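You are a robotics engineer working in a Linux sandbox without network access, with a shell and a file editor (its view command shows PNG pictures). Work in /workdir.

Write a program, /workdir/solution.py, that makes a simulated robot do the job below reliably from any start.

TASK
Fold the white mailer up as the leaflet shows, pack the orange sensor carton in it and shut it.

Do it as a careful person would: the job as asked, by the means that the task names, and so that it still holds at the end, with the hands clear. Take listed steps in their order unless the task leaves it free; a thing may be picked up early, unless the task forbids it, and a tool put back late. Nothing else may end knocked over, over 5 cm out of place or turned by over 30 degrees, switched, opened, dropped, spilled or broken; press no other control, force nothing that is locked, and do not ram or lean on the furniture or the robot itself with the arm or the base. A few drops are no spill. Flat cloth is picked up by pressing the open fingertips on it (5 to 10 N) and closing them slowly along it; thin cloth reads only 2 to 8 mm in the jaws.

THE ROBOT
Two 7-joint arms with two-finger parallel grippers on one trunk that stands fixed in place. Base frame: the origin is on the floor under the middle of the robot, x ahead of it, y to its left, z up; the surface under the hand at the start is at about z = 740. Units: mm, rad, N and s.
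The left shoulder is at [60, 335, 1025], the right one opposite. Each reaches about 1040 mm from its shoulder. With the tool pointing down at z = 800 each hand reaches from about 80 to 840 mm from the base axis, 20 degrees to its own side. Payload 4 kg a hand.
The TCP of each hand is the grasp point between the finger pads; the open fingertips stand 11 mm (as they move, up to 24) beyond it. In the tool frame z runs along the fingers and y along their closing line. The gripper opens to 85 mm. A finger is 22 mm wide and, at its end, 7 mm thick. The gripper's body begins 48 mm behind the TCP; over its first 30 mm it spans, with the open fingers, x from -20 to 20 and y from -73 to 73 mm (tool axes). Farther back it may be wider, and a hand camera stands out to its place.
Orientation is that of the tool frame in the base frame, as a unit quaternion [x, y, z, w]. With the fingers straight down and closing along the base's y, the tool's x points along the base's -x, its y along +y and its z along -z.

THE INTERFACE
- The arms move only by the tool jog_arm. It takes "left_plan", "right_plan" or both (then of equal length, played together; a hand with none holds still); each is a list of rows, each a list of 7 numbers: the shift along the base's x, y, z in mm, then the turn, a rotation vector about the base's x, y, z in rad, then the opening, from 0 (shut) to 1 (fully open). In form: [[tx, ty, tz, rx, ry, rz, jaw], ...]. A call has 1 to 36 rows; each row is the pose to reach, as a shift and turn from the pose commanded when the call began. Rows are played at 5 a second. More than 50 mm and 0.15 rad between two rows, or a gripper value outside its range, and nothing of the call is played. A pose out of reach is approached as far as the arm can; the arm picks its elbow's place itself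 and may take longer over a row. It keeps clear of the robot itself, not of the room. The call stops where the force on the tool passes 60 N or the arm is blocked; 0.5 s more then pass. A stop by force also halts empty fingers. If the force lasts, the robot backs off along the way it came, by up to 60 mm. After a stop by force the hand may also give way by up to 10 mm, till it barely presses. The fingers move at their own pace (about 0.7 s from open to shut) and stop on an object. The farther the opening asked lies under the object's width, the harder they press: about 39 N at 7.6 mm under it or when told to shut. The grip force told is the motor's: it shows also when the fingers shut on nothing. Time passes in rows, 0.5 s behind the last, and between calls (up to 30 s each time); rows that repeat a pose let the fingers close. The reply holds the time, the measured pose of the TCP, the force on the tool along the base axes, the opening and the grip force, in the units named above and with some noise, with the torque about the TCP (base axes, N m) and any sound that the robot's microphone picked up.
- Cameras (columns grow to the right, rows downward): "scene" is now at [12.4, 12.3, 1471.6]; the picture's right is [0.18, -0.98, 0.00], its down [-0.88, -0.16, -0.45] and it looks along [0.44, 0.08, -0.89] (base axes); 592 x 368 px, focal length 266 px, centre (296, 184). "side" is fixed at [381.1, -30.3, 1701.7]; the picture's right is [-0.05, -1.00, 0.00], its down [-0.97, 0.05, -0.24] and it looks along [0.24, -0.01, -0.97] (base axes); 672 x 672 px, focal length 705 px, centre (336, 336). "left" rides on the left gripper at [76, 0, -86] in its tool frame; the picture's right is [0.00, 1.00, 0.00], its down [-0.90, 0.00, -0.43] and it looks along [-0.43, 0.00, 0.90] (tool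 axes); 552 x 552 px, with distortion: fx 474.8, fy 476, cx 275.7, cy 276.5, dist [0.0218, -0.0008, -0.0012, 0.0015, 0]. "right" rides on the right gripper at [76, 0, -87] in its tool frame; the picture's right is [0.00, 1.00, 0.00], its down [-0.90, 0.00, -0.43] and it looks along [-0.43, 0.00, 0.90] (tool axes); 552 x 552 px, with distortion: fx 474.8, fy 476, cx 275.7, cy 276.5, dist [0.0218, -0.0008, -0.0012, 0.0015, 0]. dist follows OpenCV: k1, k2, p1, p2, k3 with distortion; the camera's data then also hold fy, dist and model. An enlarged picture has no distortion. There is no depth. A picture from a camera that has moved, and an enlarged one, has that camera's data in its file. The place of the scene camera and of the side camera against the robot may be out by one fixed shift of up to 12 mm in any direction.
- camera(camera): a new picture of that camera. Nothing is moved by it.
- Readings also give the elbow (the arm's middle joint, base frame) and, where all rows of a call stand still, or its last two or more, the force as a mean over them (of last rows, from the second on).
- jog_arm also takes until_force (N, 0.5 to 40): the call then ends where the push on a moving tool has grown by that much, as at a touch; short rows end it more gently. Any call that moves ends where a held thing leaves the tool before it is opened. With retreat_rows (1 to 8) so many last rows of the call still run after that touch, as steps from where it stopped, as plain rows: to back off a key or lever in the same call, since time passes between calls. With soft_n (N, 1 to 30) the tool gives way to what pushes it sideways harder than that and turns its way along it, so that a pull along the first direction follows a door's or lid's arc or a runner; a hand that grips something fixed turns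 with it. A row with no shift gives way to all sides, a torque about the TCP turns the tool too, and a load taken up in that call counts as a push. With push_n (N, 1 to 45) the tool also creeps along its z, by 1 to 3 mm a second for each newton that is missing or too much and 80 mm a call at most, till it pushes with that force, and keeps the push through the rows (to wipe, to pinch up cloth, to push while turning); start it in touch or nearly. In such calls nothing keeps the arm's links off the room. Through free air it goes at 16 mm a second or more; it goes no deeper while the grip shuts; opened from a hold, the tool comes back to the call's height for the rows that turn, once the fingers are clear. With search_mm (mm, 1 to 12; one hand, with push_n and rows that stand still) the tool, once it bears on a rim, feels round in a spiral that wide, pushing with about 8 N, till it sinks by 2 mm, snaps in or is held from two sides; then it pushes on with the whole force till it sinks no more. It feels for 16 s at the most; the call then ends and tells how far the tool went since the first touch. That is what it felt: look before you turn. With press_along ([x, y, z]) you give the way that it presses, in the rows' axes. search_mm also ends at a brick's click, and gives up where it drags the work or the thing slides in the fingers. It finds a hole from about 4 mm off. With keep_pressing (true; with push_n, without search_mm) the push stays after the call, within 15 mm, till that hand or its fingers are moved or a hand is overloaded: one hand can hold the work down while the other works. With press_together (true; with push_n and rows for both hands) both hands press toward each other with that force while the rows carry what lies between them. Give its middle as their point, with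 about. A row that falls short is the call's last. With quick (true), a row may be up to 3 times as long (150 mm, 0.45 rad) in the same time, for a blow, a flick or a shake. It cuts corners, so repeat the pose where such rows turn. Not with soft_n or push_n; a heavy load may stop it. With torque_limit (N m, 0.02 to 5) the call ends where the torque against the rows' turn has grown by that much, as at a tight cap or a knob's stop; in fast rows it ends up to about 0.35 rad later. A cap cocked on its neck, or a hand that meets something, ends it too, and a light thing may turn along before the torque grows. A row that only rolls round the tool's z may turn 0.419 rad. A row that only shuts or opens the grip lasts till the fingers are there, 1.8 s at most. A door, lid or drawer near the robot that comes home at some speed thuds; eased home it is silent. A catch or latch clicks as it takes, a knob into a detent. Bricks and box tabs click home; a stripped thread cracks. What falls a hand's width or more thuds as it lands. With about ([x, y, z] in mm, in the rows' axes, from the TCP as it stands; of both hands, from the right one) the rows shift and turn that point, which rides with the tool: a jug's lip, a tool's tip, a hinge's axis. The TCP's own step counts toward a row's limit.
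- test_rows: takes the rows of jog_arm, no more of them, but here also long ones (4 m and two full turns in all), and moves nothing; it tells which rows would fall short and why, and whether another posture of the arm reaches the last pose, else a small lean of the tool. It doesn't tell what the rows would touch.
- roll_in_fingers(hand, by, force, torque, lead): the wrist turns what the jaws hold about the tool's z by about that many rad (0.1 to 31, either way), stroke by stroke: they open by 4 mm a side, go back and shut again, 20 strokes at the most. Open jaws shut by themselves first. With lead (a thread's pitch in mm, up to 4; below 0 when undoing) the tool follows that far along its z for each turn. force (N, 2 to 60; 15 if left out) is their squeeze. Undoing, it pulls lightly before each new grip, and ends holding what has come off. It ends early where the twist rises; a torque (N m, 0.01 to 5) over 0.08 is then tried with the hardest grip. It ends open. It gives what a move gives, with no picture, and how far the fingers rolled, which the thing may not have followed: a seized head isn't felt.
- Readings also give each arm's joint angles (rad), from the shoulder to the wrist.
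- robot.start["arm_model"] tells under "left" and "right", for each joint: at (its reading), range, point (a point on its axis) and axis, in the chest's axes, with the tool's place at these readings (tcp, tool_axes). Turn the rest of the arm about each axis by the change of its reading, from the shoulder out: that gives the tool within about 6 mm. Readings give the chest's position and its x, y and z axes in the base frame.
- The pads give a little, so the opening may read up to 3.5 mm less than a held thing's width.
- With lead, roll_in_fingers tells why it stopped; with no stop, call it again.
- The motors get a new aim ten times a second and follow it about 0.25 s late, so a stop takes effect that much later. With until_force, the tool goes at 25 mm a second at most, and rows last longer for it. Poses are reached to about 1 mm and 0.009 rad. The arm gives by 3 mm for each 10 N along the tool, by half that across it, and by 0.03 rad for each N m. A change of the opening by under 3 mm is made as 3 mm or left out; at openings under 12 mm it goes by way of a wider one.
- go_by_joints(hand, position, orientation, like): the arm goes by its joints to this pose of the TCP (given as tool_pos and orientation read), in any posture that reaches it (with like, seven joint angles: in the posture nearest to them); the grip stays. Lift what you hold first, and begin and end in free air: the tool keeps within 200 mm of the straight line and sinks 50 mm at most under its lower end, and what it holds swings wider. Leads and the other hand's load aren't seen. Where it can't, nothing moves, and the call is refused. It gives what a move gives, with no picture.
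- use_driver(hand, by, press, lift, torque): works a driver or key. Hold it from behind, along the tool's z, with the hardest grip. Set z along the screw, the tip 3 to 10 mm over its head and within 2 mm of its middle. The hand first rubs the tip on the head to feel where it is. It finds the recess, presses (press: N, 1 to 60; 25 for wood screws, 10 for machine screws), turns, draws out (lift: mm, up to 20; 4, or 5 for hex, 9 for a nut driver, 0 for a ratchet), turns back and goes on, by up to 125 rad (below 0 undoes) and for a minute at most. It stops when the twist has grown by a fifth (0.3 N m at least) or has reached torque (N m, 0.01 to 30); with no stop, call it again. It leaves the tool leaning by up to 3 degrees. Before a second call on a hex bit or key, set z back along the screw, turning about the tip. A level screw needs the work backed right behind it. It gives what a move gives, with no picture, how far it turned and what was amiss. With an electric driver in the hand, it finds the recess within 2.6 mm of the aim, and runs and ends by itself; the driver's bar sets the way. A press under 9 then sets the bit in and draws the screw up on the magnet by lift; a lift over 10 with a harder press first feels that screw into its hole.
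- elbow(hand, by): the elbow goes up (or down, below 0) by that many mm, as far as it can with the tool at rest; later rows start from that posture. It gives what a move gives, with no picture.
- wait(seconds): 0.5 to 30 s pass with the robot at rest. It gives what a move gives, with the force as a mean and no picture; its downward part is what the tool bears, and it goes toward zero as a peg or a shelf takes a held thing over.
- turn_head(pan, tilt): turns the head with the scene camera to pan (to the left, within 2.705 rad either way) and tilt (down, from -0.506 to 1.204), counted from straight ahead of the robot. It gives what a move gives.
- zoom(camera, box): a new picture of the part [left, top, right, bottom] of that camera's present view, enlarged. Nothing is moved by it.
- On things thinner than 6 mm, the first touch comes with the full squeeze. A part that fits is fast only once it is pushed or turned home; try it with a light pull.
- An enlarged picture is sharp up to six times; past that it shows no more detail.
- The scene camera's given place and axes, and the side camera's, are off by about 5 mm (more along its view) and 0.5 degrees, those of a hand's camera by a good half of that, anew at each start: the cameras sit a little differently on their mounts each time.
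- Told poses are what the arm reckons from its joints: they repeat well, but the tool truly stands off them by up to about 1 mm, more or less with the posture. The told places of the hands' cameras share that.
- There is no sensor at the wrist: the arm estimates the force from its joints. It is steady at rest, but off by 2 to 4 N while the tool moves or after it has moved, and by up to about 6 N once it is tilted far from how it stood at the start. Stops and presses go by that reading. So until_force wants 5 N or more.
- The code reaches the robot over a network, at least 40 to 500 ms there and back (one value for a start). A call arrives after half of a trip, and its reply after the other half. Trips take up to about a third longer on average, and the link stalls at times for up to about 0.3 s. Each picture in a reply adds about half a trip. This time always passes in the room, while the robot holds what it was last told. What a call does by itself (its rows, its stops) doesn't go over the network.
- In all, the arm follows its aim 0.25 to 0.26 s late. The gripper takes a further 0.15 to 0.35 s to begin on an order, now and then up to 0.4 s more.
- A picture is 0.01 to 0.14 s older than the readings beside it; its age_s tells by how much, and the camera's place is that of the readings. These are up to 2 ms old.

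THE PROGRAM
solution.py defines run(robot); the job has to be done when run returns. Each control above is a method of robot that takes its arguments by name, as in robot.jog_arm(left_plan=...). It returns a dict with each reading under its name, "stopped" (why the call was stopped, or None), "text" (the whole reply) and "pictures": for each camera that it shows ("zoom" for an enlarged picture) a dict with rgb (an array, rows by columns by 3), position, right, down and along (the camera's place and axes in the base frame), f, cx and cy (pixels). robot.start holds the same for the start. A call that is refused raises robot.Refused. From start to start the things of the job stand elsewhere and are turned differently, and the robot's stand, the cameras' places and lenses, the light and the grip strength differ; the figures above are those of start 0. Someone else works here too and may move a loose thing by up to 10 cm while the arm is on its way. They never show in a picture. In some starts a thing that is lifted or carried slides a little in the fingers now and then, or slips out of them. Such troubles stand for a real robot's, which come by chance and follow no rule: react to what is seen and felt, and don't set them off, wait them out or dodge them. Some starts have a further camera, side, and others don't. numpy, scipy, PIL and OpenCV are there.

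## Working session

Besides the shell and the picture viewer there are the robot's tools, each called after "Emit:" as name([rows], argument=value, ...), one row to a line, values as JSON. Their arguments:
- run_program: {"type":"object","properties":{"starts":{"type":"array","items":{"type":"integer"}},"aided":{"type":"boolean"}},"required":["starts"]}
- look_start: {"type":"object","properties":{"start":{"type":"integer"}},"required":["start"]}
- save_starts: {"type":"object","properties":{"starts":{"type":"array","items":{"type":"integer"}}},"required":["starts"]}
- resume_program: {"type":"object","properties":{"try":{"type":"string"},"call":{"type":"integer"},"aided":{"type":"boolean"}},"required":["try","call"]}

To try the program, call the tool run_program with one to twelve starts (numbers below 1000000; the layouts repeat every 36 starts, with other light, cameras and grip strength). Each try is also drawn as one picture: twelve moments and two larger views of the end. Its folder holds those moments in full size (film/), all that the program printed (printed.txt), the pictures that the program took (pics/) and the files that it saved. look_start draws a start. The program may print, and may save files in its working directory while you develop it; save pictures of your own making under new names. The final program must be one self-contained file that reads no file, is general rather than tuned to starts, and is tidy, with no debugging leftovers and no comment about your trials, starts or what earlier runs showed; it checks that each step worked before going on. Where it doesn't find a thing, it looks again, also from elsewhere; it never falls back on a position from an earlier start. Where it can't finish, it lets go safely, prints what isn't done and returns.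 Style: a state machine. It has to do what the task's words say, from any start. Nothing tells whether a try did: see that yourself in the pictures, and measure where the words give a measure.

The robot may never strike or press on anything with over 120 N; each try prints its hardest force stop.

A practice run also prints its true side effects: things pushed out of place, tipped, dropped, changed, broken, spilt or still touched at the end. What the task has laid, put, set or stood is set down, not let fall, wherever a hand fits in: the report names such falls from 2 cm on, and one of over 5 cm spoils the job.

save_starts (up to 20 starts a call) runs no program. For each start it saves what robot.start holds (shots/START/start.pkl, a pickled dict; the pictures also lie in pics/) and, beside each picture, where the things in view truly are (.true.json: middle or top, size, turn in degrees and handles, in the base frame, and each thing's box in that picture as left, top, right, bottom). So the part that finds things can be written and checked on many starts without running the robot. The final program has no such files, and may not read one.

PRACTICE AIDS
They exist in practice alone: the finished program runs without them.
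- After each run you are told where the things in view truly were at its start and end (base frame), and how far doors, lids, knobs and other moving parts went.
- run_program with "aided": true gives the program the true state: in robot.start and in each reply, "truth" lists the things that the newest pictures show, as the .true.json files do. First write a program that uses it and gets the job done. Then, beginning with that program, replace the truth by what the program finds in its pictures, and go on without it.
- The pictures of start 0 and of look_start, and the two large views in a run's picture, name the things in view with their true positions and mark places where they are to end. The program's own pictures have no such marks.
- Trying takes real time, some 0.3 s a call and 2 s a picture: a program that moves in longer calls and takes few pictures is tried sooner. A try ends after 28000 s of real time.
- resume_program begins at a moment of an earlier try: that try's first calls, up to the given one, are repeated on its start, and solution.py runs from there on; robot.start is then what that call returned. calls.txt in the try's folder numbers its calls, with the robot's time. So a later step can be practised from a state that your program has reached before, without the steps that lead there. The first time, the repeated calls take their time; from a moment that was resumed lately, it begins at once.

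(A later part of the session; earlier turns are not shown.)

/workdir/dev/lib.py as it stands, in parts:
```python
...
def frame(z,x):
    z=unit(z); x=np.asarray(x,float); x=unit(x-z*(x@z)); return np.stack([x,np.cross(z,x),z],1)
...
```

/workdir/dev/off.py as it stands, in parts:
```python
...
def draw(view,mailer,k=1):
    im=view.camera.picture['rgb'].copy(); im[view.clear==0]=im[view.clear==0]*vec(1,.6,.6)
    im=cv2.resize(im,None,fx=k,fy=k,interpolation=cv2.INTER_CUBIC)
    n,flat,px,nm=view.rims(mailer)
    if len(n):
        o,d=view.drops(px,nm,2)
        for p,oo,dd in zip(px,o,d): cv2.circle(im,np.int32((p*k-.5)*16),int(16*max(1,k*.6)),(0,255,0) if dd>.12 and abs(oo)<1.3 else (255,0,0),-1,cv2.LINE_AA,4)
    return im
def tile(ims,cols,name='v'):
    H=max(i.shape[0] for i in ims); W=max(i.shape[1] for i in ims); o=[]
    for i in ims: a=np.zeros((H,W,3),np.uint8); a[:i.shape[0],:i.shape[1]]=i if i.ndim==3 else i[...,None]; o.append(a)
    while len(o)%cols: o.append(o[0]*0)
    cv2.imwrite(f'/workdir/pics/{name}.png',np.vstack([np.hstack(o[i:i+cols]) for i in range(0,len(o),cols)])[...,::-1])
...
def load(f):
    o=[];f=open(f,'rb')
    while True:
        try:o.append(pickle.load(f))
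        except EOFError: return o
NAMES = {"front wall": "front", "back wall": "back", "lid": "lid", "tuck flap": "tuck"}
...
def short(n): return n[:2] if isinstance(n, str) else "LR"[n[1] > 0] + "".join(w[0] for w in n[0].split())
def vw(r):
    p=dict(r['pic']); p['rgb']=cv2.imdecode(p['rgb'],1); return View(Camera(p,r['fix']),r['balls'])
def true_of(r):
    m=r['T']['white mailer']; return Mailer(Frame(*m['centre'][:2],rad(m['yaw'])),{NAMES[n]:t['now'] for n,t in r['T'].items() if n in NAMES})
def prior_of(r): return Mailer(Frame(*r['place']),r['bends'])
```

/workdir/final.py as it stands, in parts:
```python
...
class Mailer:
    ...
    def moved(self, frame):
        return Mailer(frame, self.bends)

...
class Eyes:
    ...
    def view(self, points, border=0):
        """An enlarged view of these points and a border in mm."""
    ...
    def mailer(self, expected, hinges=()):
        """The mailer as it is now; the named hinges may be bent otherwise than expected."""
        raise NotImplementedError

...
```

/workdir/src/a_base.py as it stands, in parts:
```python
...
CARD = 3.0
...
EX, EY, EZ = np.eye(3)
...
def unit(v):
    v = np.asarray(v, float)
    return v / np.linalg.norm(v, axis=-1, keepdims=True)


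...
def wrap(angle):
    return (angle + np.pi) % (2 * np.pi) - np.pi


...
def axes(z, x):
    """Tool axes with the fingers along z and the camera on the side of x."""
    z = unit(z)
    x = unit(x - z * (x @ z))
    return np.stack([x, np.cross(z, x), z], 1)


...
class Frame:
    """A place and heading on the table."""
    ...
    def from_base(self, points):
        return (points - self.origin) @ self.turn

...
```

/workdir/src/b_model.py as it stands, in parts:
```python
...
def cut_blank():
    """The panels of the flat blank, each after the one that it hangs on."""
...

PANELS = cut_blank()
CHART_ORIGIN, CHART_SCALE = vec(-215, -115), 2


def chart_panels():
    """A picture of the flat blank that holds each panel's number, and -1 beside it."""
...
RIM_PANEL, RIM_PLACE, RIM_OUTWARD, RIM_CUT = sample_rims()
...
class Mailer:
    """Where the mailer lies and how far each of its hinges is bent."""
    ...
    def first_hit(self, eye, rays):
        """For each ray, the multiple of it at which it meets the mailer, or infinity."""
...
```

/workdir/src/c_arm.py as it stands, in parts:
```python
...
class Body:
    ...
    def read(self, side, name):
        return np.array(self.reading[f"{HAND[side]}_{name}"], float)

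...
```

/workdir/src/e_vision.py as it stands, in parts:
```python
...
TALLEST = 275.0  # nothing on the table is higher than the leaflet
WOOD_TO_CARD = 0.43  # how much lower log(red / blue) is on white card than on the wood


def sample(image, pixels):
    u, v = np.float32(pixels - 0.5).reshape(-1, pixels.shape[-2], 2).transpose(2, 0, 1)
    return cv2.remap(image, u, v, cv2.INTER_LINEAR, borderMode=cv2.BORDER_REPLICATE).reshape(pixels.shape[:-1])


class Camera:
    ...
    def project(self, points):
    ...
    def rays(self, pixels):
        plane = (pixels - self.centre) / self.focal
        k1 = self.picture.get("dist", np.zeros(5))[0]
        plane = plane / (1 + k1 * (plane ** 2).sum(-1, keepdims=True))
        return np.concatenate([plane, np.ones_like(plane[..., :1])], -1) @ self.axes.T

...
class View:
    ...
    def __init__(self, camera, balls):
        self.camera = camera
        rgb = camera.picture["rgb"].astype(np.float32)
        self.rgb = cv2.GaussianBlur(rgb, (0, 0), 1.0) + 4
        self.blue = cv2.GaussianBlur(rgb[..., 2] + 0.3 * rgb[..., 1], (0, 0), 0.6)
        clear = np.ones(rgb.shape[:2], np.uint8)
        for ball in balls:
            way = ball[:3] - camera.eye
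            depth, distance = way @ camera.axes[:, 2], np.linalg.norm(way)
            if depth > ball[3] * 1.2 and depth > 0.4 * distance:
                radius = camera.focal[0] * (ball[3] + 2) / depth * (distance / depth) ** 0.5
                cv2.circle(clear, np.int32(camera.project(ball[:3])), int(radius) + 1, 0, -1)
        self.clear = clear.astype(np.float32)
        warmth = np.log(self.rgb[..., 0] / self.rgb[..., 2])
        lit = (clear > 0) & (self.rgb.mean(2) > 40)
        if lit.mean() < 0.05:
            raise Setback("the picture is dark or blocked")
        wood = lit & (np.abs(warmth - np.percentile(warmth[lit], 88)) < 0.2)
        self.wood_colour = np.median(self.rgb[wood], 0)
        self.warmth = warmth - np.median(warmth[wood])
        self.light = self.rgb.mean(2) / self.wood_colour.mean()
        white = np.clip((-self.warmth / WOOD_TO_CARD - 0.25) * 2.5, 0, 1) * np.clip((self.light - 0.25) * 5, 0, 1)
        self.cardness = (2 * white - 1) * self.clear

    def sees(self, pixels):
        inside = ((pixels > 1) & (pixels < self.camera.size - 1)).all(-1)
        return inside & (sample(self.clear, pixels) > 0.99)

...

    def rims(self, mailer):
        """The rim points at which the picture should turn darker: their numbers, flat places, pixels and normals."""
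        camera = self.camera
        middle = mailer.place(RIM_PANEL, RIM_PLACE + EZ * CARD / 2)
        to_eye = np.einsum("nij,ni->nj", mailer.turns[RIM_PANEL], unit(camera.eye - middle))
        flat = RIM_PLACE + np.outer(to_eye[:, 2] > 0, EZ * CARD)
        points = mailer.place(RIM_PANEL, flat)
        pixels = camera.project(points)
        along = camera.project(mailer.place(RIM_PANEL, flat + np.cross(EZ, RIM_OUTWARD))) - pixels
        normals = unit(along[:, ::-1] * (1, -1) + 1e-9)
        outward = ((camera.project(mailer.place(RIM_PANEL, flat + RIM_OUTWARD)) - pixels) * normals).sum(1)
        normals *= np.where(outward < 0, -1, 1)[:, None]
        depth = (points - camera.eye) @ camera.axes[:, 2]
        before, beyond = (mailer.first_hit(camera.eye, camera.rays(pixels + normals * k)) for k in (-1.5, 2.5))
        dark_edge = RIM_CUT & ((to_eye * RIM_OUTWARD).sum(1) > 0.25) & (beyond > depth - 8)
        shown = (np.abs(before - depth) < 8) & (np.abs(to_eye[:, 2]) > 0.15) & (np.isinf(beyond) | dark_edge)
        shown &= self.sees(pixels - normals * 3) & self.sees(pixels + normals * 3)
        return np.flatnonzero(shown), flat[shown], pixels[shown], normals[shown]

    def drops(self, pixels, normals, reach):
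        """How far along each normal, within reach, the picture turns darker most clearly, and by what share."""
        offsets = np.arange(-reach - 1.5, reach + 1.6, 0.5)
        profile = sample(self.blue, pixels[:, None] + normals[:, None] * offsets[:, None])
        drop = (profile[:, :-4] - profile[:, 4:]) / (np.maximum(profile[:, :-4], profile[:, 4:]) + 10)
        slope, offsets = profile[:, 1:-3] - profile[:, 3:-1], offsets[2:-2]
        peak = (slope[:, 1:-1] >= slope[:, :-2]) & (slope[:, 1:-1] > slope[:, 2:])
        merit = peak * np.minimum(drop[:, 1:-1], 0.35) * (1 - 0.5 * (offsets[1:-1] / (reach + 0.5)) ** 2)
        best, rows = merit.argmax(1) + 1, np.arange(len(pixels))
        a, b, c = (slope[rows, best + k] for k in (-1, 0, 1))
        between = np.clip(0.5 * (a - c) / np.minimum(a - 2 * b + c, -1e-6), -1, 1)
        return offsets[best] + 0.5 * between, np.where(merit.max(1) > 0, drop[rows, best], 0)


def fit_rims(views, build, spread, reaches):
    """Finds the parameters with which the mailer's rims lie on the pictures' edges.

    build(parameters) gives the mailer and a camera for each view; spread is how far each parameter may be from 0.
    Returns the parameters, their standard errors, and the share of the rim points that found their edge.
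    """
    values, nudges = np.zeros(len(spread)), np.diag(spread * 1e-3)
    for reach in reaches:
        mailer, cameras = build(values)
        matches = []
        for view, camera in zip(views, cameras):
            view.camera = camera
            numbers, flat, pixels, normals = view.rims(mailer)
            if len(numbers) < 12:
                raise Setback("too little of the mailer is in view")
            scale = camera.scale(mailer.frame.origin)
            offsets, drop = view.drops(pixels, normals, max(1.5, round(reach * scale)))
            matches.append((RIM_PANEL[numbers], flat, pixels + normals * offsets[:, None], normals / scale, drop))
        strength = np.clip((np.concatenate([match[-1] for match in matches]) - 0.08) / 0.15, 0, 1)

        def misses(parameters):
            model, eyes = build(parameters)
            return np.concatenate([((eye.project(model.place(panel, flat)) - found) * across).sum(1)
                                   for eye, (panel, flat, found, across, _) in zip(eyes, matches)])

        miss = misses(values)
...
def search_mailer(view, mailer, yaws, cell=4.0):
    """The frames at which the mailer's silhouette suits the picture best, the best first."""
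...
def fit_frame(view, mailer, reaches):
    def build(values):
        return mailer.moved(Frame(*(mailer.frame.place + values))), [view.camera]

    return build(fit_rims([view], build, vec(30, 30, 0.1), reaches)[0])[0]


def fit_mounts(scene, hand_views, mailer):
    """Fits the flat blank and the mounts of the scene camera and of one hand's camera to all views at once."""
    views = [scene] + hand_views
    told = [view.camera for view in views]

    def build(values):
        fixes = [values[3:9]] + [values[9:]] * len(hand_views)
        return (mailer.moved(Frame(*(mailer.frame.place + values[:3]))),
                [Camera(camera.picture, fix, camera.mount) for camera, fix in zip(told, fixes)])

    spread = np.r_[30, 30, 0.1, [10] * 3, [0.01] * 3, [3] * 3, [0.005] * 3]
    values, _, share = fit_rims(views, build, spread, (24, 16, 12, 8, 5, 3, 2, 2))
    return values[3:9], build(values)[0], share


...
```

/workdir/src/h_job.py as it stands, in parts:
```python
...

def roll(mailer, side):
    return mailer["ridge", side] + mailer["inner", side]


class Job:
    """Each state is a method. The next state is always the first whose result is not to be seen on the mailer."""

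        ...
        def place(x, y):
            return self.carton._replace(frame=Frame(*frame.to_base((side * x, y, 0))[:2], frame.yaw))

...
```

View /workdir/pics/v.png

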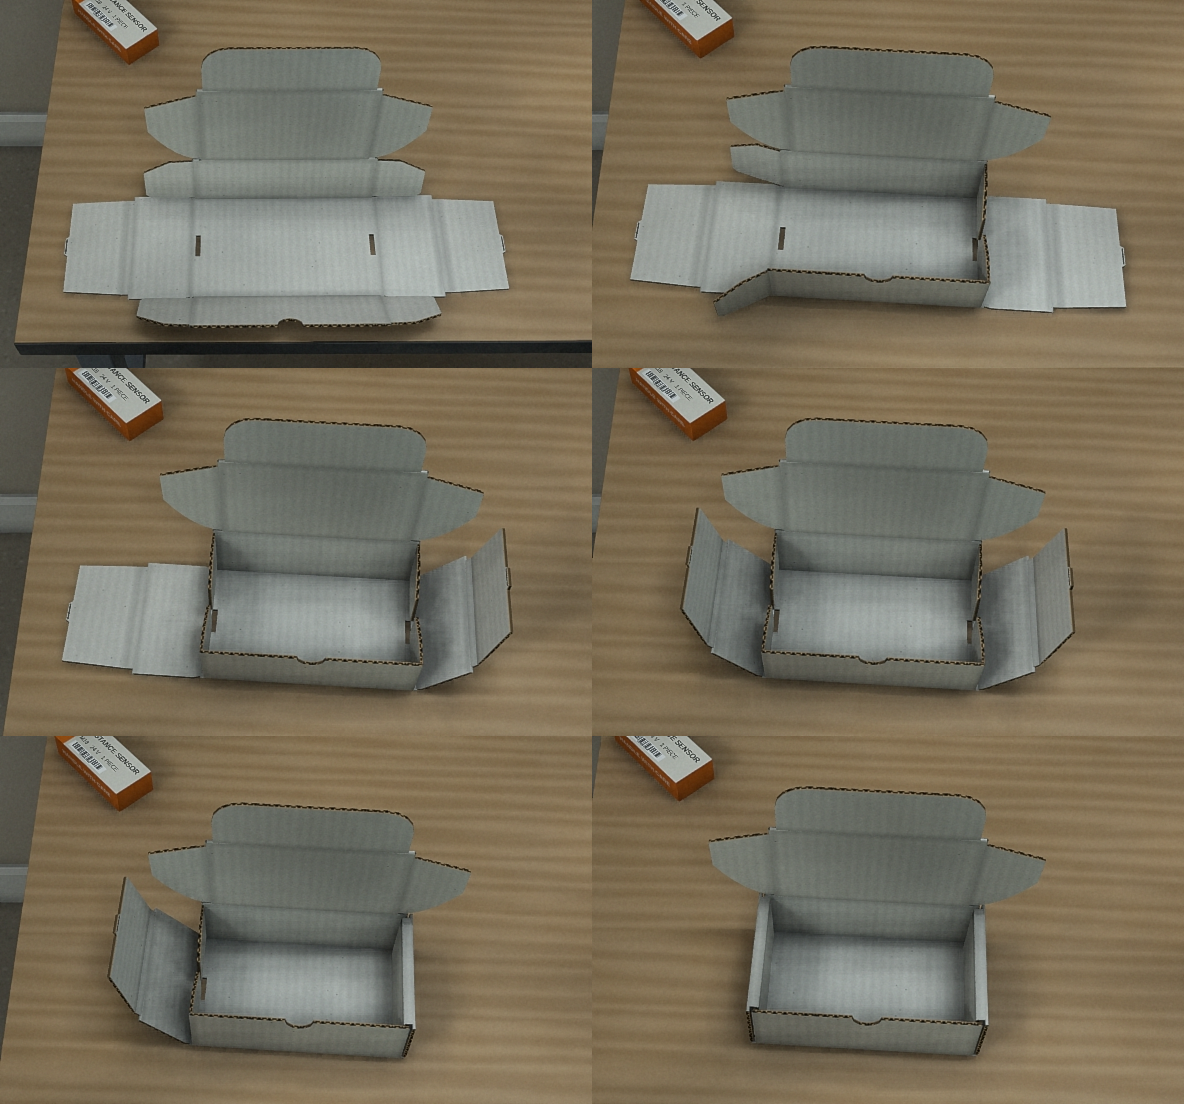

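```bash
cd /workdir; cp -r src /tmp/src_052; python3 - <<'P'
def sub(f,a,b):
    s=open(f).read(); assert s.count(a)==1,(f,a,s.count(a)); open(f,'w').write(s.replace(a,b))
V='src/e_vision.py'
sub(V,'''        self.blue = cv2.GaussianBlur(rgb[..., 2] + 0.3 * rgb[..., 1], (0, 0), 0.6)
''','')
sub(V,'''        self.warmth = warmth - np.median(warmth[wood])
''','''        self.warmth = warmth - np.median(warmth[wood])
        self.blue = cv2.GaussianBlur(rgb / self.wood_colour @ np.float32([-40, 20, 80]), (0, 0), 0.6)
''')
s=open(V).read(); a=s.index('    def rims(self, mailer)'); b=s.index('    def drops(self')
s=s[:a]+'''    def rims(self, mailer):
        """Where the picture should turn from a face of the card to a dark cut edge or to the table.

        Returns the numbers of those rim points' panels, their flat places, their pixels and the normals there.
        """
        camera = self.camera
        middle = mailer.place(RIM_PANEL, RIM_PLACE + EZ * CARD / 2)
        to_eye = np.einsum("nij,ni->nj", mailer.turns[RIM_PANEL], unit(camera.eye - middle))
        cut_shows = RIM_CUT & ((to_eye * RIM_OUTWARD).sum(1) > 0.25)
        near, far = (RIM_PLACE + np.outer(which, EZ * CARD) for which in (to_eye[:, 2] > 0, to_eye[:, 2] <= 0))
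        at_near, at_far, along, outside = camera.project(mailer.place(RIM_PANEL, np.array([
            near, far, near + np.cross(EZ, RIM_OUTWARD), np.where(cut_shows[:, None], far, near) + RIM_OUTWARD])))
        normals = unit((along - at_near)[:, ::-1] * (1, -1) + 1e-9)
        normals *= np.where(((outside - at_near) * normals).sum(1) < 0, -1, 1)[:, None]
        depth = (middle - camera.eye) @ camera.axes[:, 2]
        before, beyond = (mailer.first_hit(camera.eye, camera.rays(pixels)) - depth for pixels in (
            at_near - 1.5 * normals, np.where(cut_shows[:, None], at_far, at_near) + 2.5 * normals))
        cut_shows &= (before > -8) & (beyond > -8)
        outline = (np.abs(before) < 8) & (np.abs(to_eye[:, 2]) > 0.15) & np.isinf(beyond)
        shown = np.r_[outline | (cut_shows & np.isfinite(before)), cut_shows & np.isfinite(beyond)]
        pixels, normals = np.r_[at_near, at_far], np.r_[normals, -normals]
        shown &= self.sees(pixels - normals * 3) & self.sees(pixels + normals * 3)
        return np.tile(RIM_PANEL, 2)[shown], np.r_[near, far][shown], pixels[shown], normals[shown]

    def support(self, mailer, reach):
        """For each rim point in view, how clearly the picture shows it within reach, from -1 to 1."""
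        _, _, pixels, normals = self.rims(mailer)
        if not len(pixels):
            return np.zeros(0)
        offsets, drop = self.drops(pixels, normals, reach)
        return 2 * np.clip((drop - 0.1) / 0.2, 0, 1) * (1 - 0.4 * (offsets / (reach + 1)) ** 2) - 1

'''+s[b:]
open(V,'w').write(s)
sub(V,'''            numbers, flat, pixels, normals = view.rims(mailer)
            if len(numbers) < 12:''','''            panels, flat, pixels, normals = view.rims(mailer)
            if len(panels) < 12:''')
sub(V,'matches.append((RIM_PANEL[numbers], flat,','matches.append((panels, flat,')
sub(V,'''def fit_mounts(scene''','''def fit_bends(view, mailer, reaches, shift=10):
    """Fits the frame and all hinges that are bent; also returns the share of the rim points that found their edge."""
    hinges = [name for name in HINGES if abs(mailer[name]) > 2 or abs(mailer[PANELS[name].parent]) > 2]

    def build(values):
        bends = {name: mailer[name] + change for name, change in zip(hinges, values[3:])}
        return Mailer(Frame(*(mailer.frame.place + values[:3])), mailer.bends | bends), [view.camera]

    values, _, share = fit_rims([view], build, np.r_[shift, shift, shift / 150, [2] * len(hinges)], reaches)
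    return build(values)[0], share


def scan_hinge(view, mailer, name):
    """The mailer with this hinge at the angle that the picture bears out best."""
    def bent(angle):
        if name[0] != "inner":
            return mailer.bent({name: angle})
        ridge = np.interp(angle, (25, 82, 125, 180), (0, 55, 55, 92))
        return mailer.bent({("ridge", name[1]): ridge, name: angle - ridge})

    now = roll(mailer, name[1]) if name[0] == "inner" else mailer[name]
    low, high = BEND_RANGES[name if name in BEND_RANGES else name[0]]
    best = max(np.r_[now, np.arange(low, high + 1, 4)],
               key=lambda angle: view.support(bent(angle), 3.5).sum() - 0.02 * abs(angle - now))
    return bent(max(best + np.arange(-3, 4), key=lambda angle: view.support(bent(angle), 1.5).sum()))


def fit_mounts(scene''')
sub('src/b_model.py','''PANELS = cut_blank()
''','''PANELS = cut_blank()
HINGES = list(PANELS)[1:]
BEND_RANGES = {"front": (0, 120), "back": (0, 120), "lid": (-16, 92), "tuck": (-20, 112), "front ear": (-40, 128),
               "back ear": (-40, 128), "outer": (0, 92), "inner": (0, 184), "wing": (-4, 128)}
''')
sub('src/h_job.py','''def roll(mailer, side):
    return mailer["ridge", side] + mailer["inner", side]


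''','')
open('src/b_model.py','a').write('''

def roll(mailer, side):
    """How far a side's inner wall is turned against its outer wall."""
    return mailer["ridge", side] + mailer["inner", side]
''')
P
cat > t2.py <<'P'
exec(open('dev/off.py').read())
R=[r for r in load('data/looks_052_20.pkl') if r['kind']=='mailer']
I=[r for r in R if r['state']=='INSPECT']; ims=[]
for k in (10,13,14,16):
    r=I[k]; v=vw(r); t=true_of(r); t0=time.time(); m,sh=fit_bends(v,t,(5,3,2,2)); t1=time.time(); s=v.support(m,1.5); t2=time.time()
    print(r['call'],t.frame.from_base(m.frame.origin)[:2],deg(m.frame.yaw-t.frame.yaw).round(1),round(sh,2),len(s),s.mean().round(2),{short(n):round(m[n]-t[n]) for n in PANELS if abs(m[n]-t[n])>2},round(t1-t0,2),round(t2-t1,4))
    ims.append(draw(v,m))
tile(ims,2)
P
OMP_NUM_THREADS=1 python3 t2.py
```

```text
200 [ 1.93 -1.97] 0.5 0.96 351 0.79 {} 0.04 0.0058
271 [ 1.7  -0.99] 0.4 0.74 346 0.36 {} 0.05 0.0058
310 [ 1.12 -1.35] 0.3 0.82 314 0.49 {} 0.05 0.0063
370 [ 1.74 -1.16] 0.3 0.73 283 0.38 {} 0.05 0.0059
```

View /workdir/pics/v.png

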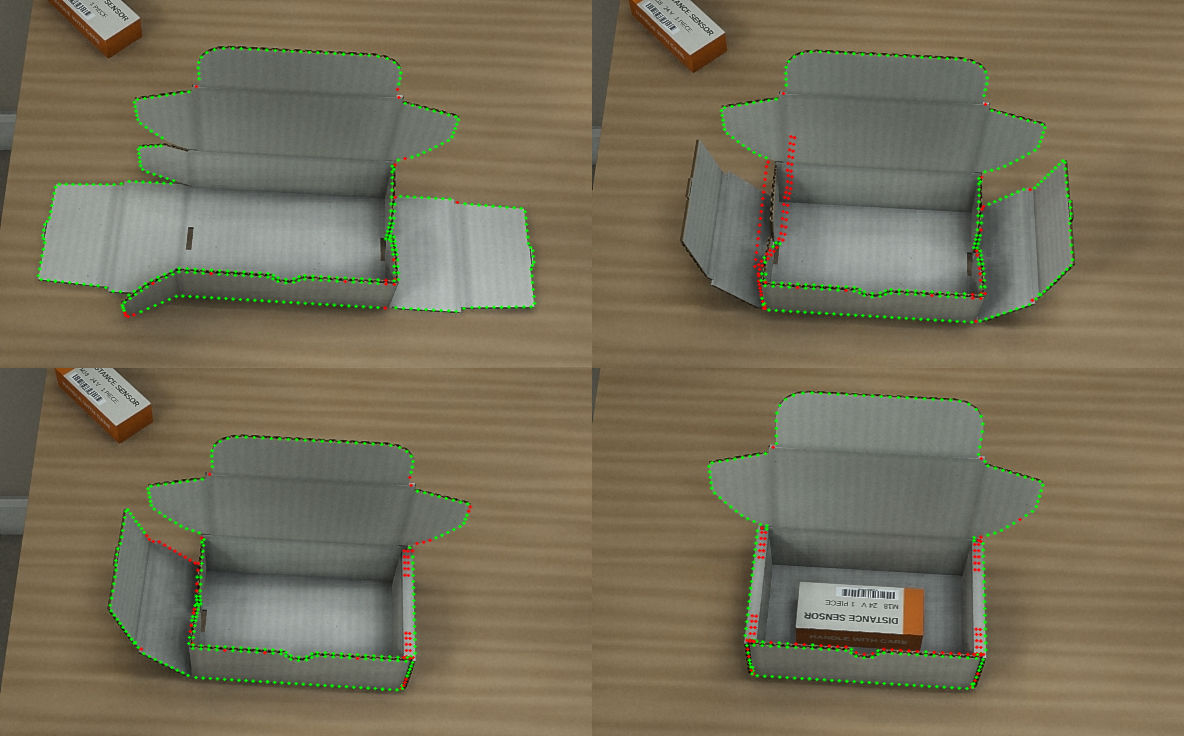

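```bash
cd /workdir; python3 - <<'P'
def sub(f,a,b):
    s=open(f).read(); assert s.count(a)==1,(f,a,s.count(a)); open(f,'w').write(s.replace(a,b))
sub('src/e_vision.py','cut_shows &= (before > -8) & (beyond > -8)','cut_shows &= (before > -3) & (beyond > -3)')
sub('src/e_vision.py','''def fit_mounts(scene''','''def fit_mailer(view, mailer, hinges):
    """The mailer near this one that suits the picture, with the named hinges at any angle, and how well it does."""
    mailer = fit_frame(view, mailer, (16, 12, 8, 5, 3))
    for name in sorted(hinges, key=HINGES.index):
        mailer = scan_hinge(view, mailer, name)
    return fit_bends(view, mailer, (5, 3, 2, 2))


def fit_mounts(scene''')
P
cat > dev/ev1.py <<'P'
exec(open('/workdir/dev/off.py').read())
import sys
for f in sys.argv[2:]:
    E=[];G=[];sh=[];gs=[];t0=time.time();n=0
    for r in load(f'/workdir/data/looks_{f}.pkl'):
        if r['kind']!='mailer': continue
        v=vw(r); t=true_of(r); p=prior_of(r); fresh=[NAMES[n] for n in r['fresh'] if n in NAMES]; ins=r['state']=='INSPECT'
        if sys.argv[1]=='g' and ins or sys.argv[1]=='i' and not ins: continue
        try:
            m,s=fit_mailer(v,p,[h for h in r['hinges'] if not(isinstance(h,tuple) and h[0]=='ridge')]) if ins else fit_bends(v,p,(10,6,4,3,2),6)
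        except Setback as e: print('  ',f,r['call'],r['state'],e); continue
        e=np.r_[t.frame.from_base(m.frame.origin)[:2],deg(wrap(m.frame.yaw-t.frame.yaw))]; n+=1
        bad={short(k):(round(m[k]),round(t[k])) for k in fresh if abs(m[k]-t[k])>5}
        (E if ins else G).append(e); (sh if ins else gs).append(s)
        if bad and ins or np.abs(e).max()>3.5 or s<0.7: print('  ',f,r['call'],r['state'],e,round(s,2),len(v.rims(m)[0]),bad)
    for nm,a,b in(('insp',E,sh),('glance',G,gs)):
        if a: print(f,nm,len(a),'median',np.median(a,0),'std',np.std(a,0),'share',round(min(b),2),round(np.median(b),2),'cpu %.1f'%((time.time()-t0)/n))
P
export OMP_NUM_THREADS=1; python3 dev/ev1.py i 052_0 052_25 052_33 051_14 > o1.txt 2>&1 & python3 dev/ev1.py i 052_4 052_20 052_19 051_0 > o2.txt 2>&1; wait; cat o1.txt o2.txt | cut -c1-200
```

```text
   052_0 136 INSPECT [ 0.57 -5.36  1.78] 0.4 279 {'Rfe': (-10, -1)}
   052_0 359 INSPECT [0.25 1.18 0.28] 0.72 244 {'tu': (-5, -12)}
052_0 insp 22 median [0.27 0.36 0.2 ] std [0.46 1.25 0.42] share 0.4 0.87 cpu 0.6
   052_25 321 INSPECT [-1.91  0.01 -0.11] 0.91 298 {'Rr': (80, 93)}
052_25 insp 24 median [-1.63 -0.14 -0.2 ] std [0.47 0.39 0.3 ] share 0.77 0.95 cpu 0.6
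   052_33 335 INSPECT [-0.82 -1.28 -0.34] 0.77 307 {'Rr': (55, 92)}
052_33 insp 26 median [-0.5  -0.61  0.2 ] std [0.54 0.57 0.27] share 0.72 0.89 cpu 0.6
   051_14 126 INSPECT [-0.39 -0.37  0.19] 0.82 220 {'li': (-12, 10)}
   051_14 166 INSPECT [13.8   0.29  0.29] 0.42 344 {'Rbe': (76, 53), 'Rfe': (112, 90)}
   051_14 326 INSPECT [0.21 0.21 0.29] 0.79 231 {'Lr': (92, 57), 'Li': (90, 43), 'Lo': (95, 49)}
   051_14 348 INSPECT [ 0.18 -0.32  0.01] 0.67 293 {'Lr': (48, 57), 'Li': (26, 43), 'Lo': (63, 52)}
   051_14 370 INSPECT [-0.59  0.73  0.17] 0.65 299 {'Lr': (48, 57), 'Li': (27, 43), 'Lo': (63, 52)}
   051_14 401 INSPECT [-0.46  0.33  0.09] 0.79 232 {'Lr': (74, 57), 'Li': (79, 43), 'Lo': (91, 52)}
   051_14 423 INSPECT [ 0.14 -0.06  0.16] 0.74 266 {'Lr': (0, 57), 'Li': (8, 43), 'Lo': (95, 52)}
051_14 insp 21 median [-0.22  0.02  0.16] std [3.   0.49 0.24] share 0.42 0.87 cpu 0.7
   052_4 53 INSPECT [ -0.54 -15.42   0.12] 0.3 266 {}
052_4 insp 20 median [-0.85  1.01 -0.23] std [0.31 3.61 0.33] share 0.3 0.88 cpu 0.6
   052_20 155 INSPECT [ 1.98 -2.02  0.29] 0.88 267 {'Rfe': (-27, -1)}
   052_20 370 INSPECT [ 1.65 -1.14  0.37] 0.66 245 {'tu': (-4, -11), 'li': (6, -2)}
052_20 insp 23 median [ 1.58 -1.36  0.44] std [0.31 1.02 0.22] share 0.66 0.94 cpu 0.6
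   052_19 138 INSPECT [-0.59 -0.03  0.01] 0.69 341 {}
   052_19 150 INSPECT [-1.03 -0.24  0.09] 0.58 339 {}
   052_19 289 INSPECT [-1.19  0.44  0.64] 0.65 310 {'Rr': (55, 93)}
   052_19 328 INSPECT [-0.46  1.14 -0.1 ] 0.67 235 {'Lr': (64, 93), 'Li': (75, 86)}
   052_19 350 INSPECT [-0.54  1.33  0.14] 0.63 229 {'Lw': (0, 8), 'tu': (-4, -11), 'li': (7, -2)}
   052_19 359 INSPECT [-0.67  0.73 -0.44] 0.69 239 {}
   052_19 365 INSPECT [-0.35  0.99  0.24] 0.69 240 {}
   052_19 371 INSPECT [-0.57  1.1  -0.21] 0.69 239 {}
   052_19 377 INSPECT [-0.63  1.35  0.53] 0.65 235 {}
052_19 insp 22 median [-0.57  0.45  0.09] std [0.33 0.52 0.28] share 0.58 0.75 cpu 0.6
   051_0 296 INSPECT [ 0.6  -0.14  0.26] 0.84 377 {'Rr': (50, 55)}
   051_0 319 INSPECT [ 0.28 -0.39 -0.17] 0.83 377 {'Rr': (50, 55)}
051_0 insp 17 median [ 0.36 -0.09 -0.02] std [0.45 0.41 0.15] share 0.83 0.91 cpu 0.8
```

```bash
cd /workdir; grep -c click data/log_052_*.txt | tr '\n' ' '; grep "^-> *\(CREASE\|STEER 1\)" data/log_052_20.txt data/log_052_0.txt | cut -c14-110; cat > t2.py <<'P'
exec(open('dev/off.py').read())
import sys
ims=[]
for a in sys.argv[1:]:
    f,c=a.split(':'); r=[r for r in load(f'data/looks_{f}.pkl') if r['kind']=='mailer' and r['call']==int(c)][0]
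    v=vw(r); t=true_of(r); m,sh=fit_bends(v,t,(5,3,2,2)); print(a,round(sh,2),v.wood_colour); ims.append(draw(v,m))
tile(ims,2)
P
OMP_NUM_THREADS=1 python3 t2.py 052_19:150 052_19:289 052_33:335 052_20:155
```

```text
data/log_052_0.txt:2 data/log_052_19.txt:2 data/log_052_20.txt:2 data/log_052_25.txt:2 data/log_052_33.txt:2 data/log_052_4.txt:2 20.txt:->  CREASE 1 @385,-42,-90.0 fr=40 ba=91 li=9 tu=-2 Lbe=-17 Rbe=-17 
20.txt:->  CREASE -1 @398,-44,-93.0 fr=85 ba=90 li=9 tu=-2 Lbe=-17 Rbe=-17 
20.txt:->  CREASE -1 @401,-45,-94.0 fr=93 ba=90 li=9 tu=-2 Lfe=-29 Lbe=-17 Rfe=-29 Rbe=-17 
20.txt:->  STEER 1 @399,-41,-90.0 fr=90 ba=89 tu=-11 Lfe=89 Lbe=89 Lo=90 Lr=93 Li=86 Rfe=89 Rbe=8
0.txt:->  CREASE 1 @430,-42,-90.0 fr=41 ba=91 li=9 tu=-3 Lbe=-19 Rbe=-19 
0.txt:->  CREASE -1 @446,-45,-94.0 fr=84 ba=90 li=9 tu=-3 Lbe=-19 Rbe=-19 
0.txt:->  CREASE -1 @450,-46,-95.0 fr=93 ba=90 li=9 tu=-3 Lfe=-29 Lbe=-18 Rfe=-29 Rbe=-18 
0.txt:->  STEER 1 @430,-39,-90.0 fr=90 ba=88 li=9 tu=-3 Lfe=-29 Lbe=-18 Rfe=-29 Rbe=-18 
052_19:150 0.7 [156.2  137.09 105.13]
052_19:289 0.73 [157.52 138.74 107.47]
052_33:335 0.87 [103.67  91.81  75.67]
052_20:155 0.97 [129.51 111.64  84.17]
```

View /workdir/pics/v.png

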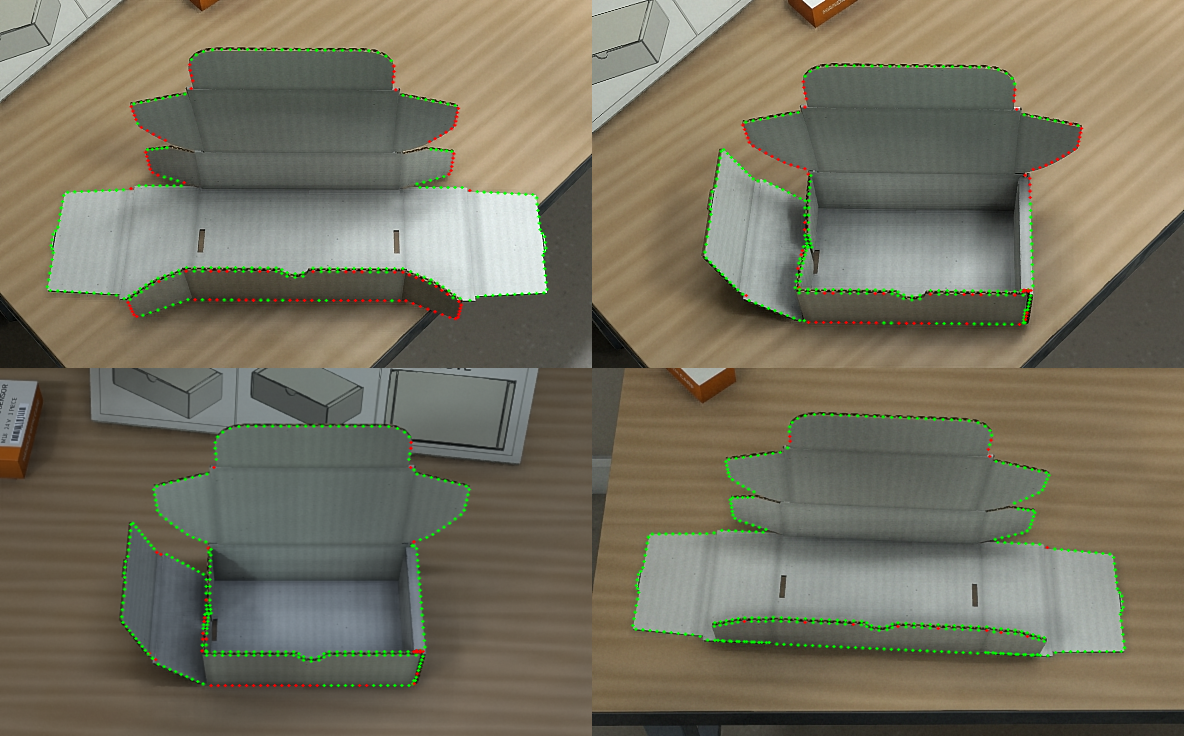

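```bash
cd /workdir; python3 - <<'P'
def sub(f,a,b):
    s=open(f).read(); assert s.count(a)==1,(f,a,s.count(a)); open(f,'w').write(s.replace(a,b))
V='src/e_vision.py'
sub(V,'''        self.blue = cv2.GaussianBlur(rgb / self.wood_colour @ np.float32([-40, 20, 80]), (0, 0), 0.6)
''','''        self.shades = cv2.GaussianBlur(rgb / self.wood_colour @ CARD_SHADES, (0, 0), 0.7)
''')
sub(V,'''on the wood
''','''on the wood
CARD_SHADES = np.float32([(-20, 25, 80), (-110, 10, 110)]).T  # colour mixes in which lit card and shaded card stand out
''')
sub(V,'''borderMode=cv2.BORDER_REPLICATE).reshape(pixels.shape[:-1])''','''borderMode=cv2.BORDER_REPLICATE)
    return values.reshape(pixels.shape[:-1] + image.shape[2:])''')
sub(V,'    return cv2.remap(','    values = cv2.remap(')
s=open(V).read(); a=s.index('        profile = sample(self.blue'); b=s.index('def fit_rims(')
s=s[:a]+'''        profile = sample(self.shades, pixels[:, None] + normals[:, None] * offsets[:, None])
        drop = (profile[:, :-4] - profile[:, 4:]) / (np.maximum(profile[:, :-4], profile[:, 4:]).clip(0) + (10, 35))
        slope, offsets = profile[:, 1:-3] - profile[:, 3:-1], offsets[2:-2]
        peak = (slope[:, 1:-1] >= slope[:, :-2]) & (slope[:, 1:-1] > slope[:, 2:])
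        nearness = 1 - 0.5 * (offsets[1:-1, None] / (reach + 0.5)) ** 2
        merit = (peak * np.minimum(drop[:, 1:-1], (0.35, 0.3)) * nearness).reshape(len(pixels), -1)
        (step, shade), rows = np.divmod(merit.argmax(1) + 2, 2), np.arange(len(pixels))
        a, b, c = (slope[rows, step + k, shade] for k in (-1, 0, 1))
        between = np.clip(0.5 * (a - c) / np.minimum(a - 2 * b + c, -1e-6), -1, 1)
        return offsets[step] + 0.5 * between, np.where(merit.max(1) > 0, drop[rows, step, shade], 0)


'''+s[b:]
a=s.index('def fit_bends('); b=s.index('def scan_hinge(')
s=s[:a]+'''def fit_bends(view, mailer, reaches, shift, loose=()):
    """Fits the frame and the hinges that are bent; also returns the share of the rim points that found their edge."""
    hinges = [name for name in HINGES if abs(mailer[name]) + abs(mailer[PANELS[name].parent]) > 3 or name in loose]

    def build(values):
        bends = {name: mailer[name] + change for name, change in zip(hinges, values[3:])}
        return Mailer(Frame(*(mailer.frame.place + values[:3])), mailer.bends | bends), [view.camera]

    spread = np.r_[shift, shift, shift / 150, [8 if name in loose else 2 for name in hinges]]
    values, _, share = fit_rims([view], build, spread, reaches)
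    return build(values)[0], share


'''+s[b:]
a=s.index('def fit_mailer('); b=s.index('def fit_mounts(')
s=s[:a]+'''def fit_mailer(view, starts, hinges):
    """The mailer near one of these that suits the picture best, with the named hinges at any angle, and its share."""
    fits = []
    for mailer in starts:
        mailer = fit_frame(view, mailer, (12, 8, 5, 3))
        for name in sorted(hinges, key=HINGES.index):
            mailer = scan_hinge(view, mailer, name)
        fits.append(fit_bends(view, mailer, (9, 6, 4, 3, 2, 2), 10, hinges))
    return max(fits, key=lambda fit: view.support(fit[0], 1.5).sum() + 4 * (fit is fits[0]))


'''+s[b:]
open(V,'w').write(s)
sub(V,'''    def bent(angle):
        if name[0] != "inner":''','''    def bent(angle):
        if name[0] != "inner":''')
P
cat > dev/ev1.py <<'P'
exec(open('/workdir/dev/off.py').read())
import sys
for f in sys.argv[2:]:
    E=[];G=[];sh=[];gs=[];t0=time.time();n=0;before=None
    for r in load(f'/workdir/data/looks_{f}.pkl'):
        if r['kind']!='mailer': continue
        v=vw(r); t=true_of(r); p=prior_of(r); fresh=[NAMES[n] for n in r['fresh'] if n in NAMES]; ins=r['state']=='INSPECT'
        H=[h for h in r['hinges'] if not(isinstance(h,tuple) and h[0]=='ridge')]
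        if p['outer',1]>80 and p['outer',-1]>80: H=[h for h in H if h!='back']
        old=before or t
        if ins: before=t
        if sys.argv[1]=='g' and ins or sys.argv[1]=='i' and not ins: continue
        try:
            if ins:
                st=lambda p:[p]+[p.bent({h:old[h] for h in r['hinges']})]*bool(H)
                m,s=fit_mailer(v,st(p),H)
                if s<0.75:
                    _,fr=search_mailer(v,p,p.frame.yaw+rad(np.arange(-15,16,3))); m2,s2=fit_mailer(v,st(p.moved(fr)),H); print('   search',r['call'],round(s,2),round(s2,2))
                    if s2>s: m,s=m2,s2
            else: m,s=fit_bends(v,p,(10,6,4,3,2),6)
        except Setback as e: print('  ',f,r['call'],r['state'],e); continue
        e=np.r_[t.frame.from_base(m.frame.origin)[:2],deg(wrap(m.frame.yaw-t.frame.yaw))]; n+=1
        bad={short(k):(round(m[k]),round(t[k])) for k in fresh if abs(m[k]-t[k])>5}
        (E if ins else G).append(e); (sh if ins else gs).append(s)
        if bad and ins or np.abs(e).max()>3.2 or s<0.7: print('  ',f,r['call'],r['state'],e,round(s,2),len(v.rims(m)[0]),bad)
    for nm,a,b in(('insp',E,sh),('glance',G,gs)):
        if a: print(f,nm,len(a),'median',np.median(a,0),'std',np.std(a,0),'share',round(min(b),2),round(np.median(b),2),'cpu %.1f'%((time.time()-t0)/n))
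P
export OMP_NUM_THREADS=1; python3 dev/ev1.py a 052_0 052_25 052_33 051_14 051_33 > o1.txt 2>&1 & python3 dev/ev1.py a 052_4 052_20 052_19 051_0 051_25 > o2.txt 2>&1; wait; cat o1.txt o2.txt | cut -c1-170
```

```text
   052_0 300 INSPECT [0.24 0.67 0.37] 0.87 309 {'Rr': (55, 92), 'Ri': (52, 87)}
052_0 insp 22 median [0.32 0.33 0.17] std [0.48 0.4  0.25] share 0.86 0.97 cpu 0.5
052_0 glance 33 median [0.34 0.19 0.19] std [0.47 0.38 0.22] share 0.85 0.97 cpu 0.5
   052_25 321 INSPECT [-1.79  0.01 -0.14] 0.96 298 {'Rr': (84, 93)}
   052_25 361 INSPECT [-1.83  0.37  0.31] 0.89 236 {'Lr': (64, 92), 'Li': (75, 87)}
052_25 insp 24 median [-1.64 -0.16 -0.21] std [0.45 0.4  0.3 ] share 0.86 0.97 cpu 0.5
052_25 glance 34 median [-1.69 -0.12 -0.22] std [0.43 0.37 0.29] share 0.85 0.97 cpu 0.5
   search 65 0.62 0.98
   052_33 335 INSPECT [-0.82 -1.16 -0.34] 0.83 305 {'Rr': (55, 92)}
052_33 insp 26 median [-0.5  -0.61  0.19] std [0.54 0.34 0.27] share 0.79 0.93 cpu 0.5
052_33 glance 38 median [-0.66 -0.69  0.26] std [0.48 0.37 0.24] share 0.83 0.96 cpu 0.5
   search 166 0.49 0.97
   051_14 326 INSPECT [0.25 0.24 0.27] 0.84 234 {'Lr': (91, 57), 'Li': (88, 43), 'Lo': (91, 49)}
   051_14 370 INSPECT [-0.54  0.25  0.29] 0.93 280 {'Lr': (50, 57), 'Li': (49, 43)}
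051_14 insp 21 median [-0.25 -0.04  0.19] std [0.41 0.45 0.24] share 0.84 0.97 cpu 0.6
051_14 glance 35 median [-0.26  0.05  0.18] std [0.43 0.41 0.26] share 0.89 0.97 cpu 0.6
   search 93 0.05 0.98
   051_33 96 STEER 0 [-1.15 -1.53 -0.17] 0.65 165 {'ba': (135, 71)}
   051_33 277 INSPECT [-0.25 -1.51 -0.02] 0.83 299 {'Rr': (59, 92)}
   051_33 312 INSPECT [-0.43 -1.37  0.44] 0.77 239 {'Lr': (92, 51)}
   051_33 386 INSPECT [-0.72 -0.5  -0.  ] 0.84 283 {'Lr': (59, 36)}
   051_33 423 INSPECT [-1.13 -0.57  0.16] 0.91 324 {'Li': (27, 39)}
   051_33 459 INSPECT [-1.13 -1.    0.57] 0.82 310 {'Lr': (55, 48)}
051_33 insp 20 median [-0.6  -0.93  0.26] std [0.61 0.37 0.28] share 0.77 0.96 cpu 0.6
051_33 glance 33 median [-0.7  -1.01  0.24] std [0.53 0.38 0.25] share 0.65 0.97 cpu 0.6
   search 53 0.37 0.97
   052_4 274 INSPECT [-1.15  0.96 -0.32] 0.91 298 {'Rr': (79, 94)}
052_4 insp 20 median [-0.82  0.99 -0.27] std [0.27 0.69 0.33] share 0.87 0.96 cpu 0.5
052_4 glance 31 median [-0.75  0.9  -0.08] std [0.26 0.63 0.35] share 0.88 0.96 cpu 0.5
   052_20 310 INSPECT [ 1.13 -1.46  0.31] 0.92 296 {'Rr': (62, 94), 'Ri': (74, 86)}
052_20 insp 23 median [ 1.6  -1.4   0.44] std [0.31 1.02 0.22] share 0.86 0.97 cpu 0.5
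052_20 glance 34 median [ 1.51 -1.53  0.42] std [0.31 0.88 0.2 ] share 0.83 0.98 cpu 0.5
   052_19 289 INSPECT [-1.59  0.48  0.64] 0.8 302 {'Rr': (55, 93)}
   052_19 328 INSPECT [-0.65  1.   -0.07] 0.77 235 {'Lr': (84, 93)}
   search 350 0.73 0.23
   052_19 350 INSPECT [-0.82  1.82  0.42] 0.73 238 {'Lw': (1, 8)}
   052_19 379 STEER 1 [-0.05  0.28  0.39] 0.69 135 {}
052_19 insp 22 median [-0.75  0.36  0.09] std [0.41 0.49 0.29] share 0.73 0.85 cpu 0.5
052_19 glance 32 median [-0.77  0.29  0.07] std [0.47 0.5  0.23] share 0.69 0.86 cpu 0.5
   051_0 250 INSPECT [-0.06  0.34 -0.1 ] 0.9 376 {'Ri': (33, 27), 'Rr': (48, 55)}
   051_0 273 INSPECT [ 0.81 -0.32  0.21] 0.9 377 {'Ri': (33, 27), 'Rr': (48, 55)}
   051_0 296 INSPECT [ 0.45 -0.01  0.24] 0.89 377 {'Ri': (33, 27), 'Rr': (48, 55)}
   051_0 319 INSPECT [ 0.14 -0.17 -0.16] 0.89 376 {'Ri': (33, 27), 'Rr': (48, 55)}
051_0 insp 17 median [ 0.39 -0.06 -0.05] std [0.45 0.36 0.14] share 0.89 0.96 cpu 0.6
051_0 glance 29 median [ 0.55  0.09 -0.05] std [0.46 0.36 0.18] share 0.85 0.97 cpu 0.6
   051_25 311 INSPECT [-1.22  0.57  0.06] 0.95 298 {'Rr': (86, 94)}
   051_25 334 INSPECT [-1.42  0.6  -0.35] 0.91 296 {'Lr': (47, 55), 'Li': (35, 28)}
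   051_25 357 INSPECT [-1.46  0.69 -0.45] 0.92 303 {'Lr': (47, 55), 'Li': (35, 27)}
   051_25 380 INSPECT [-1.51 -0.    0.28] 0.91 306 {'Lr': (48, 55), 'Li': (34, 28)}
   051_25 403 INSPECT [-1.48  0.34  0.4 ] 0.94 307 {'Lr': (48, 55), 'Li': (33, 27)}
   051_25 426 INSPECT [-1.9   0.57 -0.32] 0.92 305 {'Lr': (49, 55), 'Li': (32, 27)}
051_25 insp 22 median [-1.47  0.34  0.04] std [0.35 0.3  0.33] share 0.91 0.98 cpu 0.6
051_25 glance 37 median [-1.68  0.29  0.06] std [0.41 0.33 0.32] share 0.86 0.98 cpu 0.6
```

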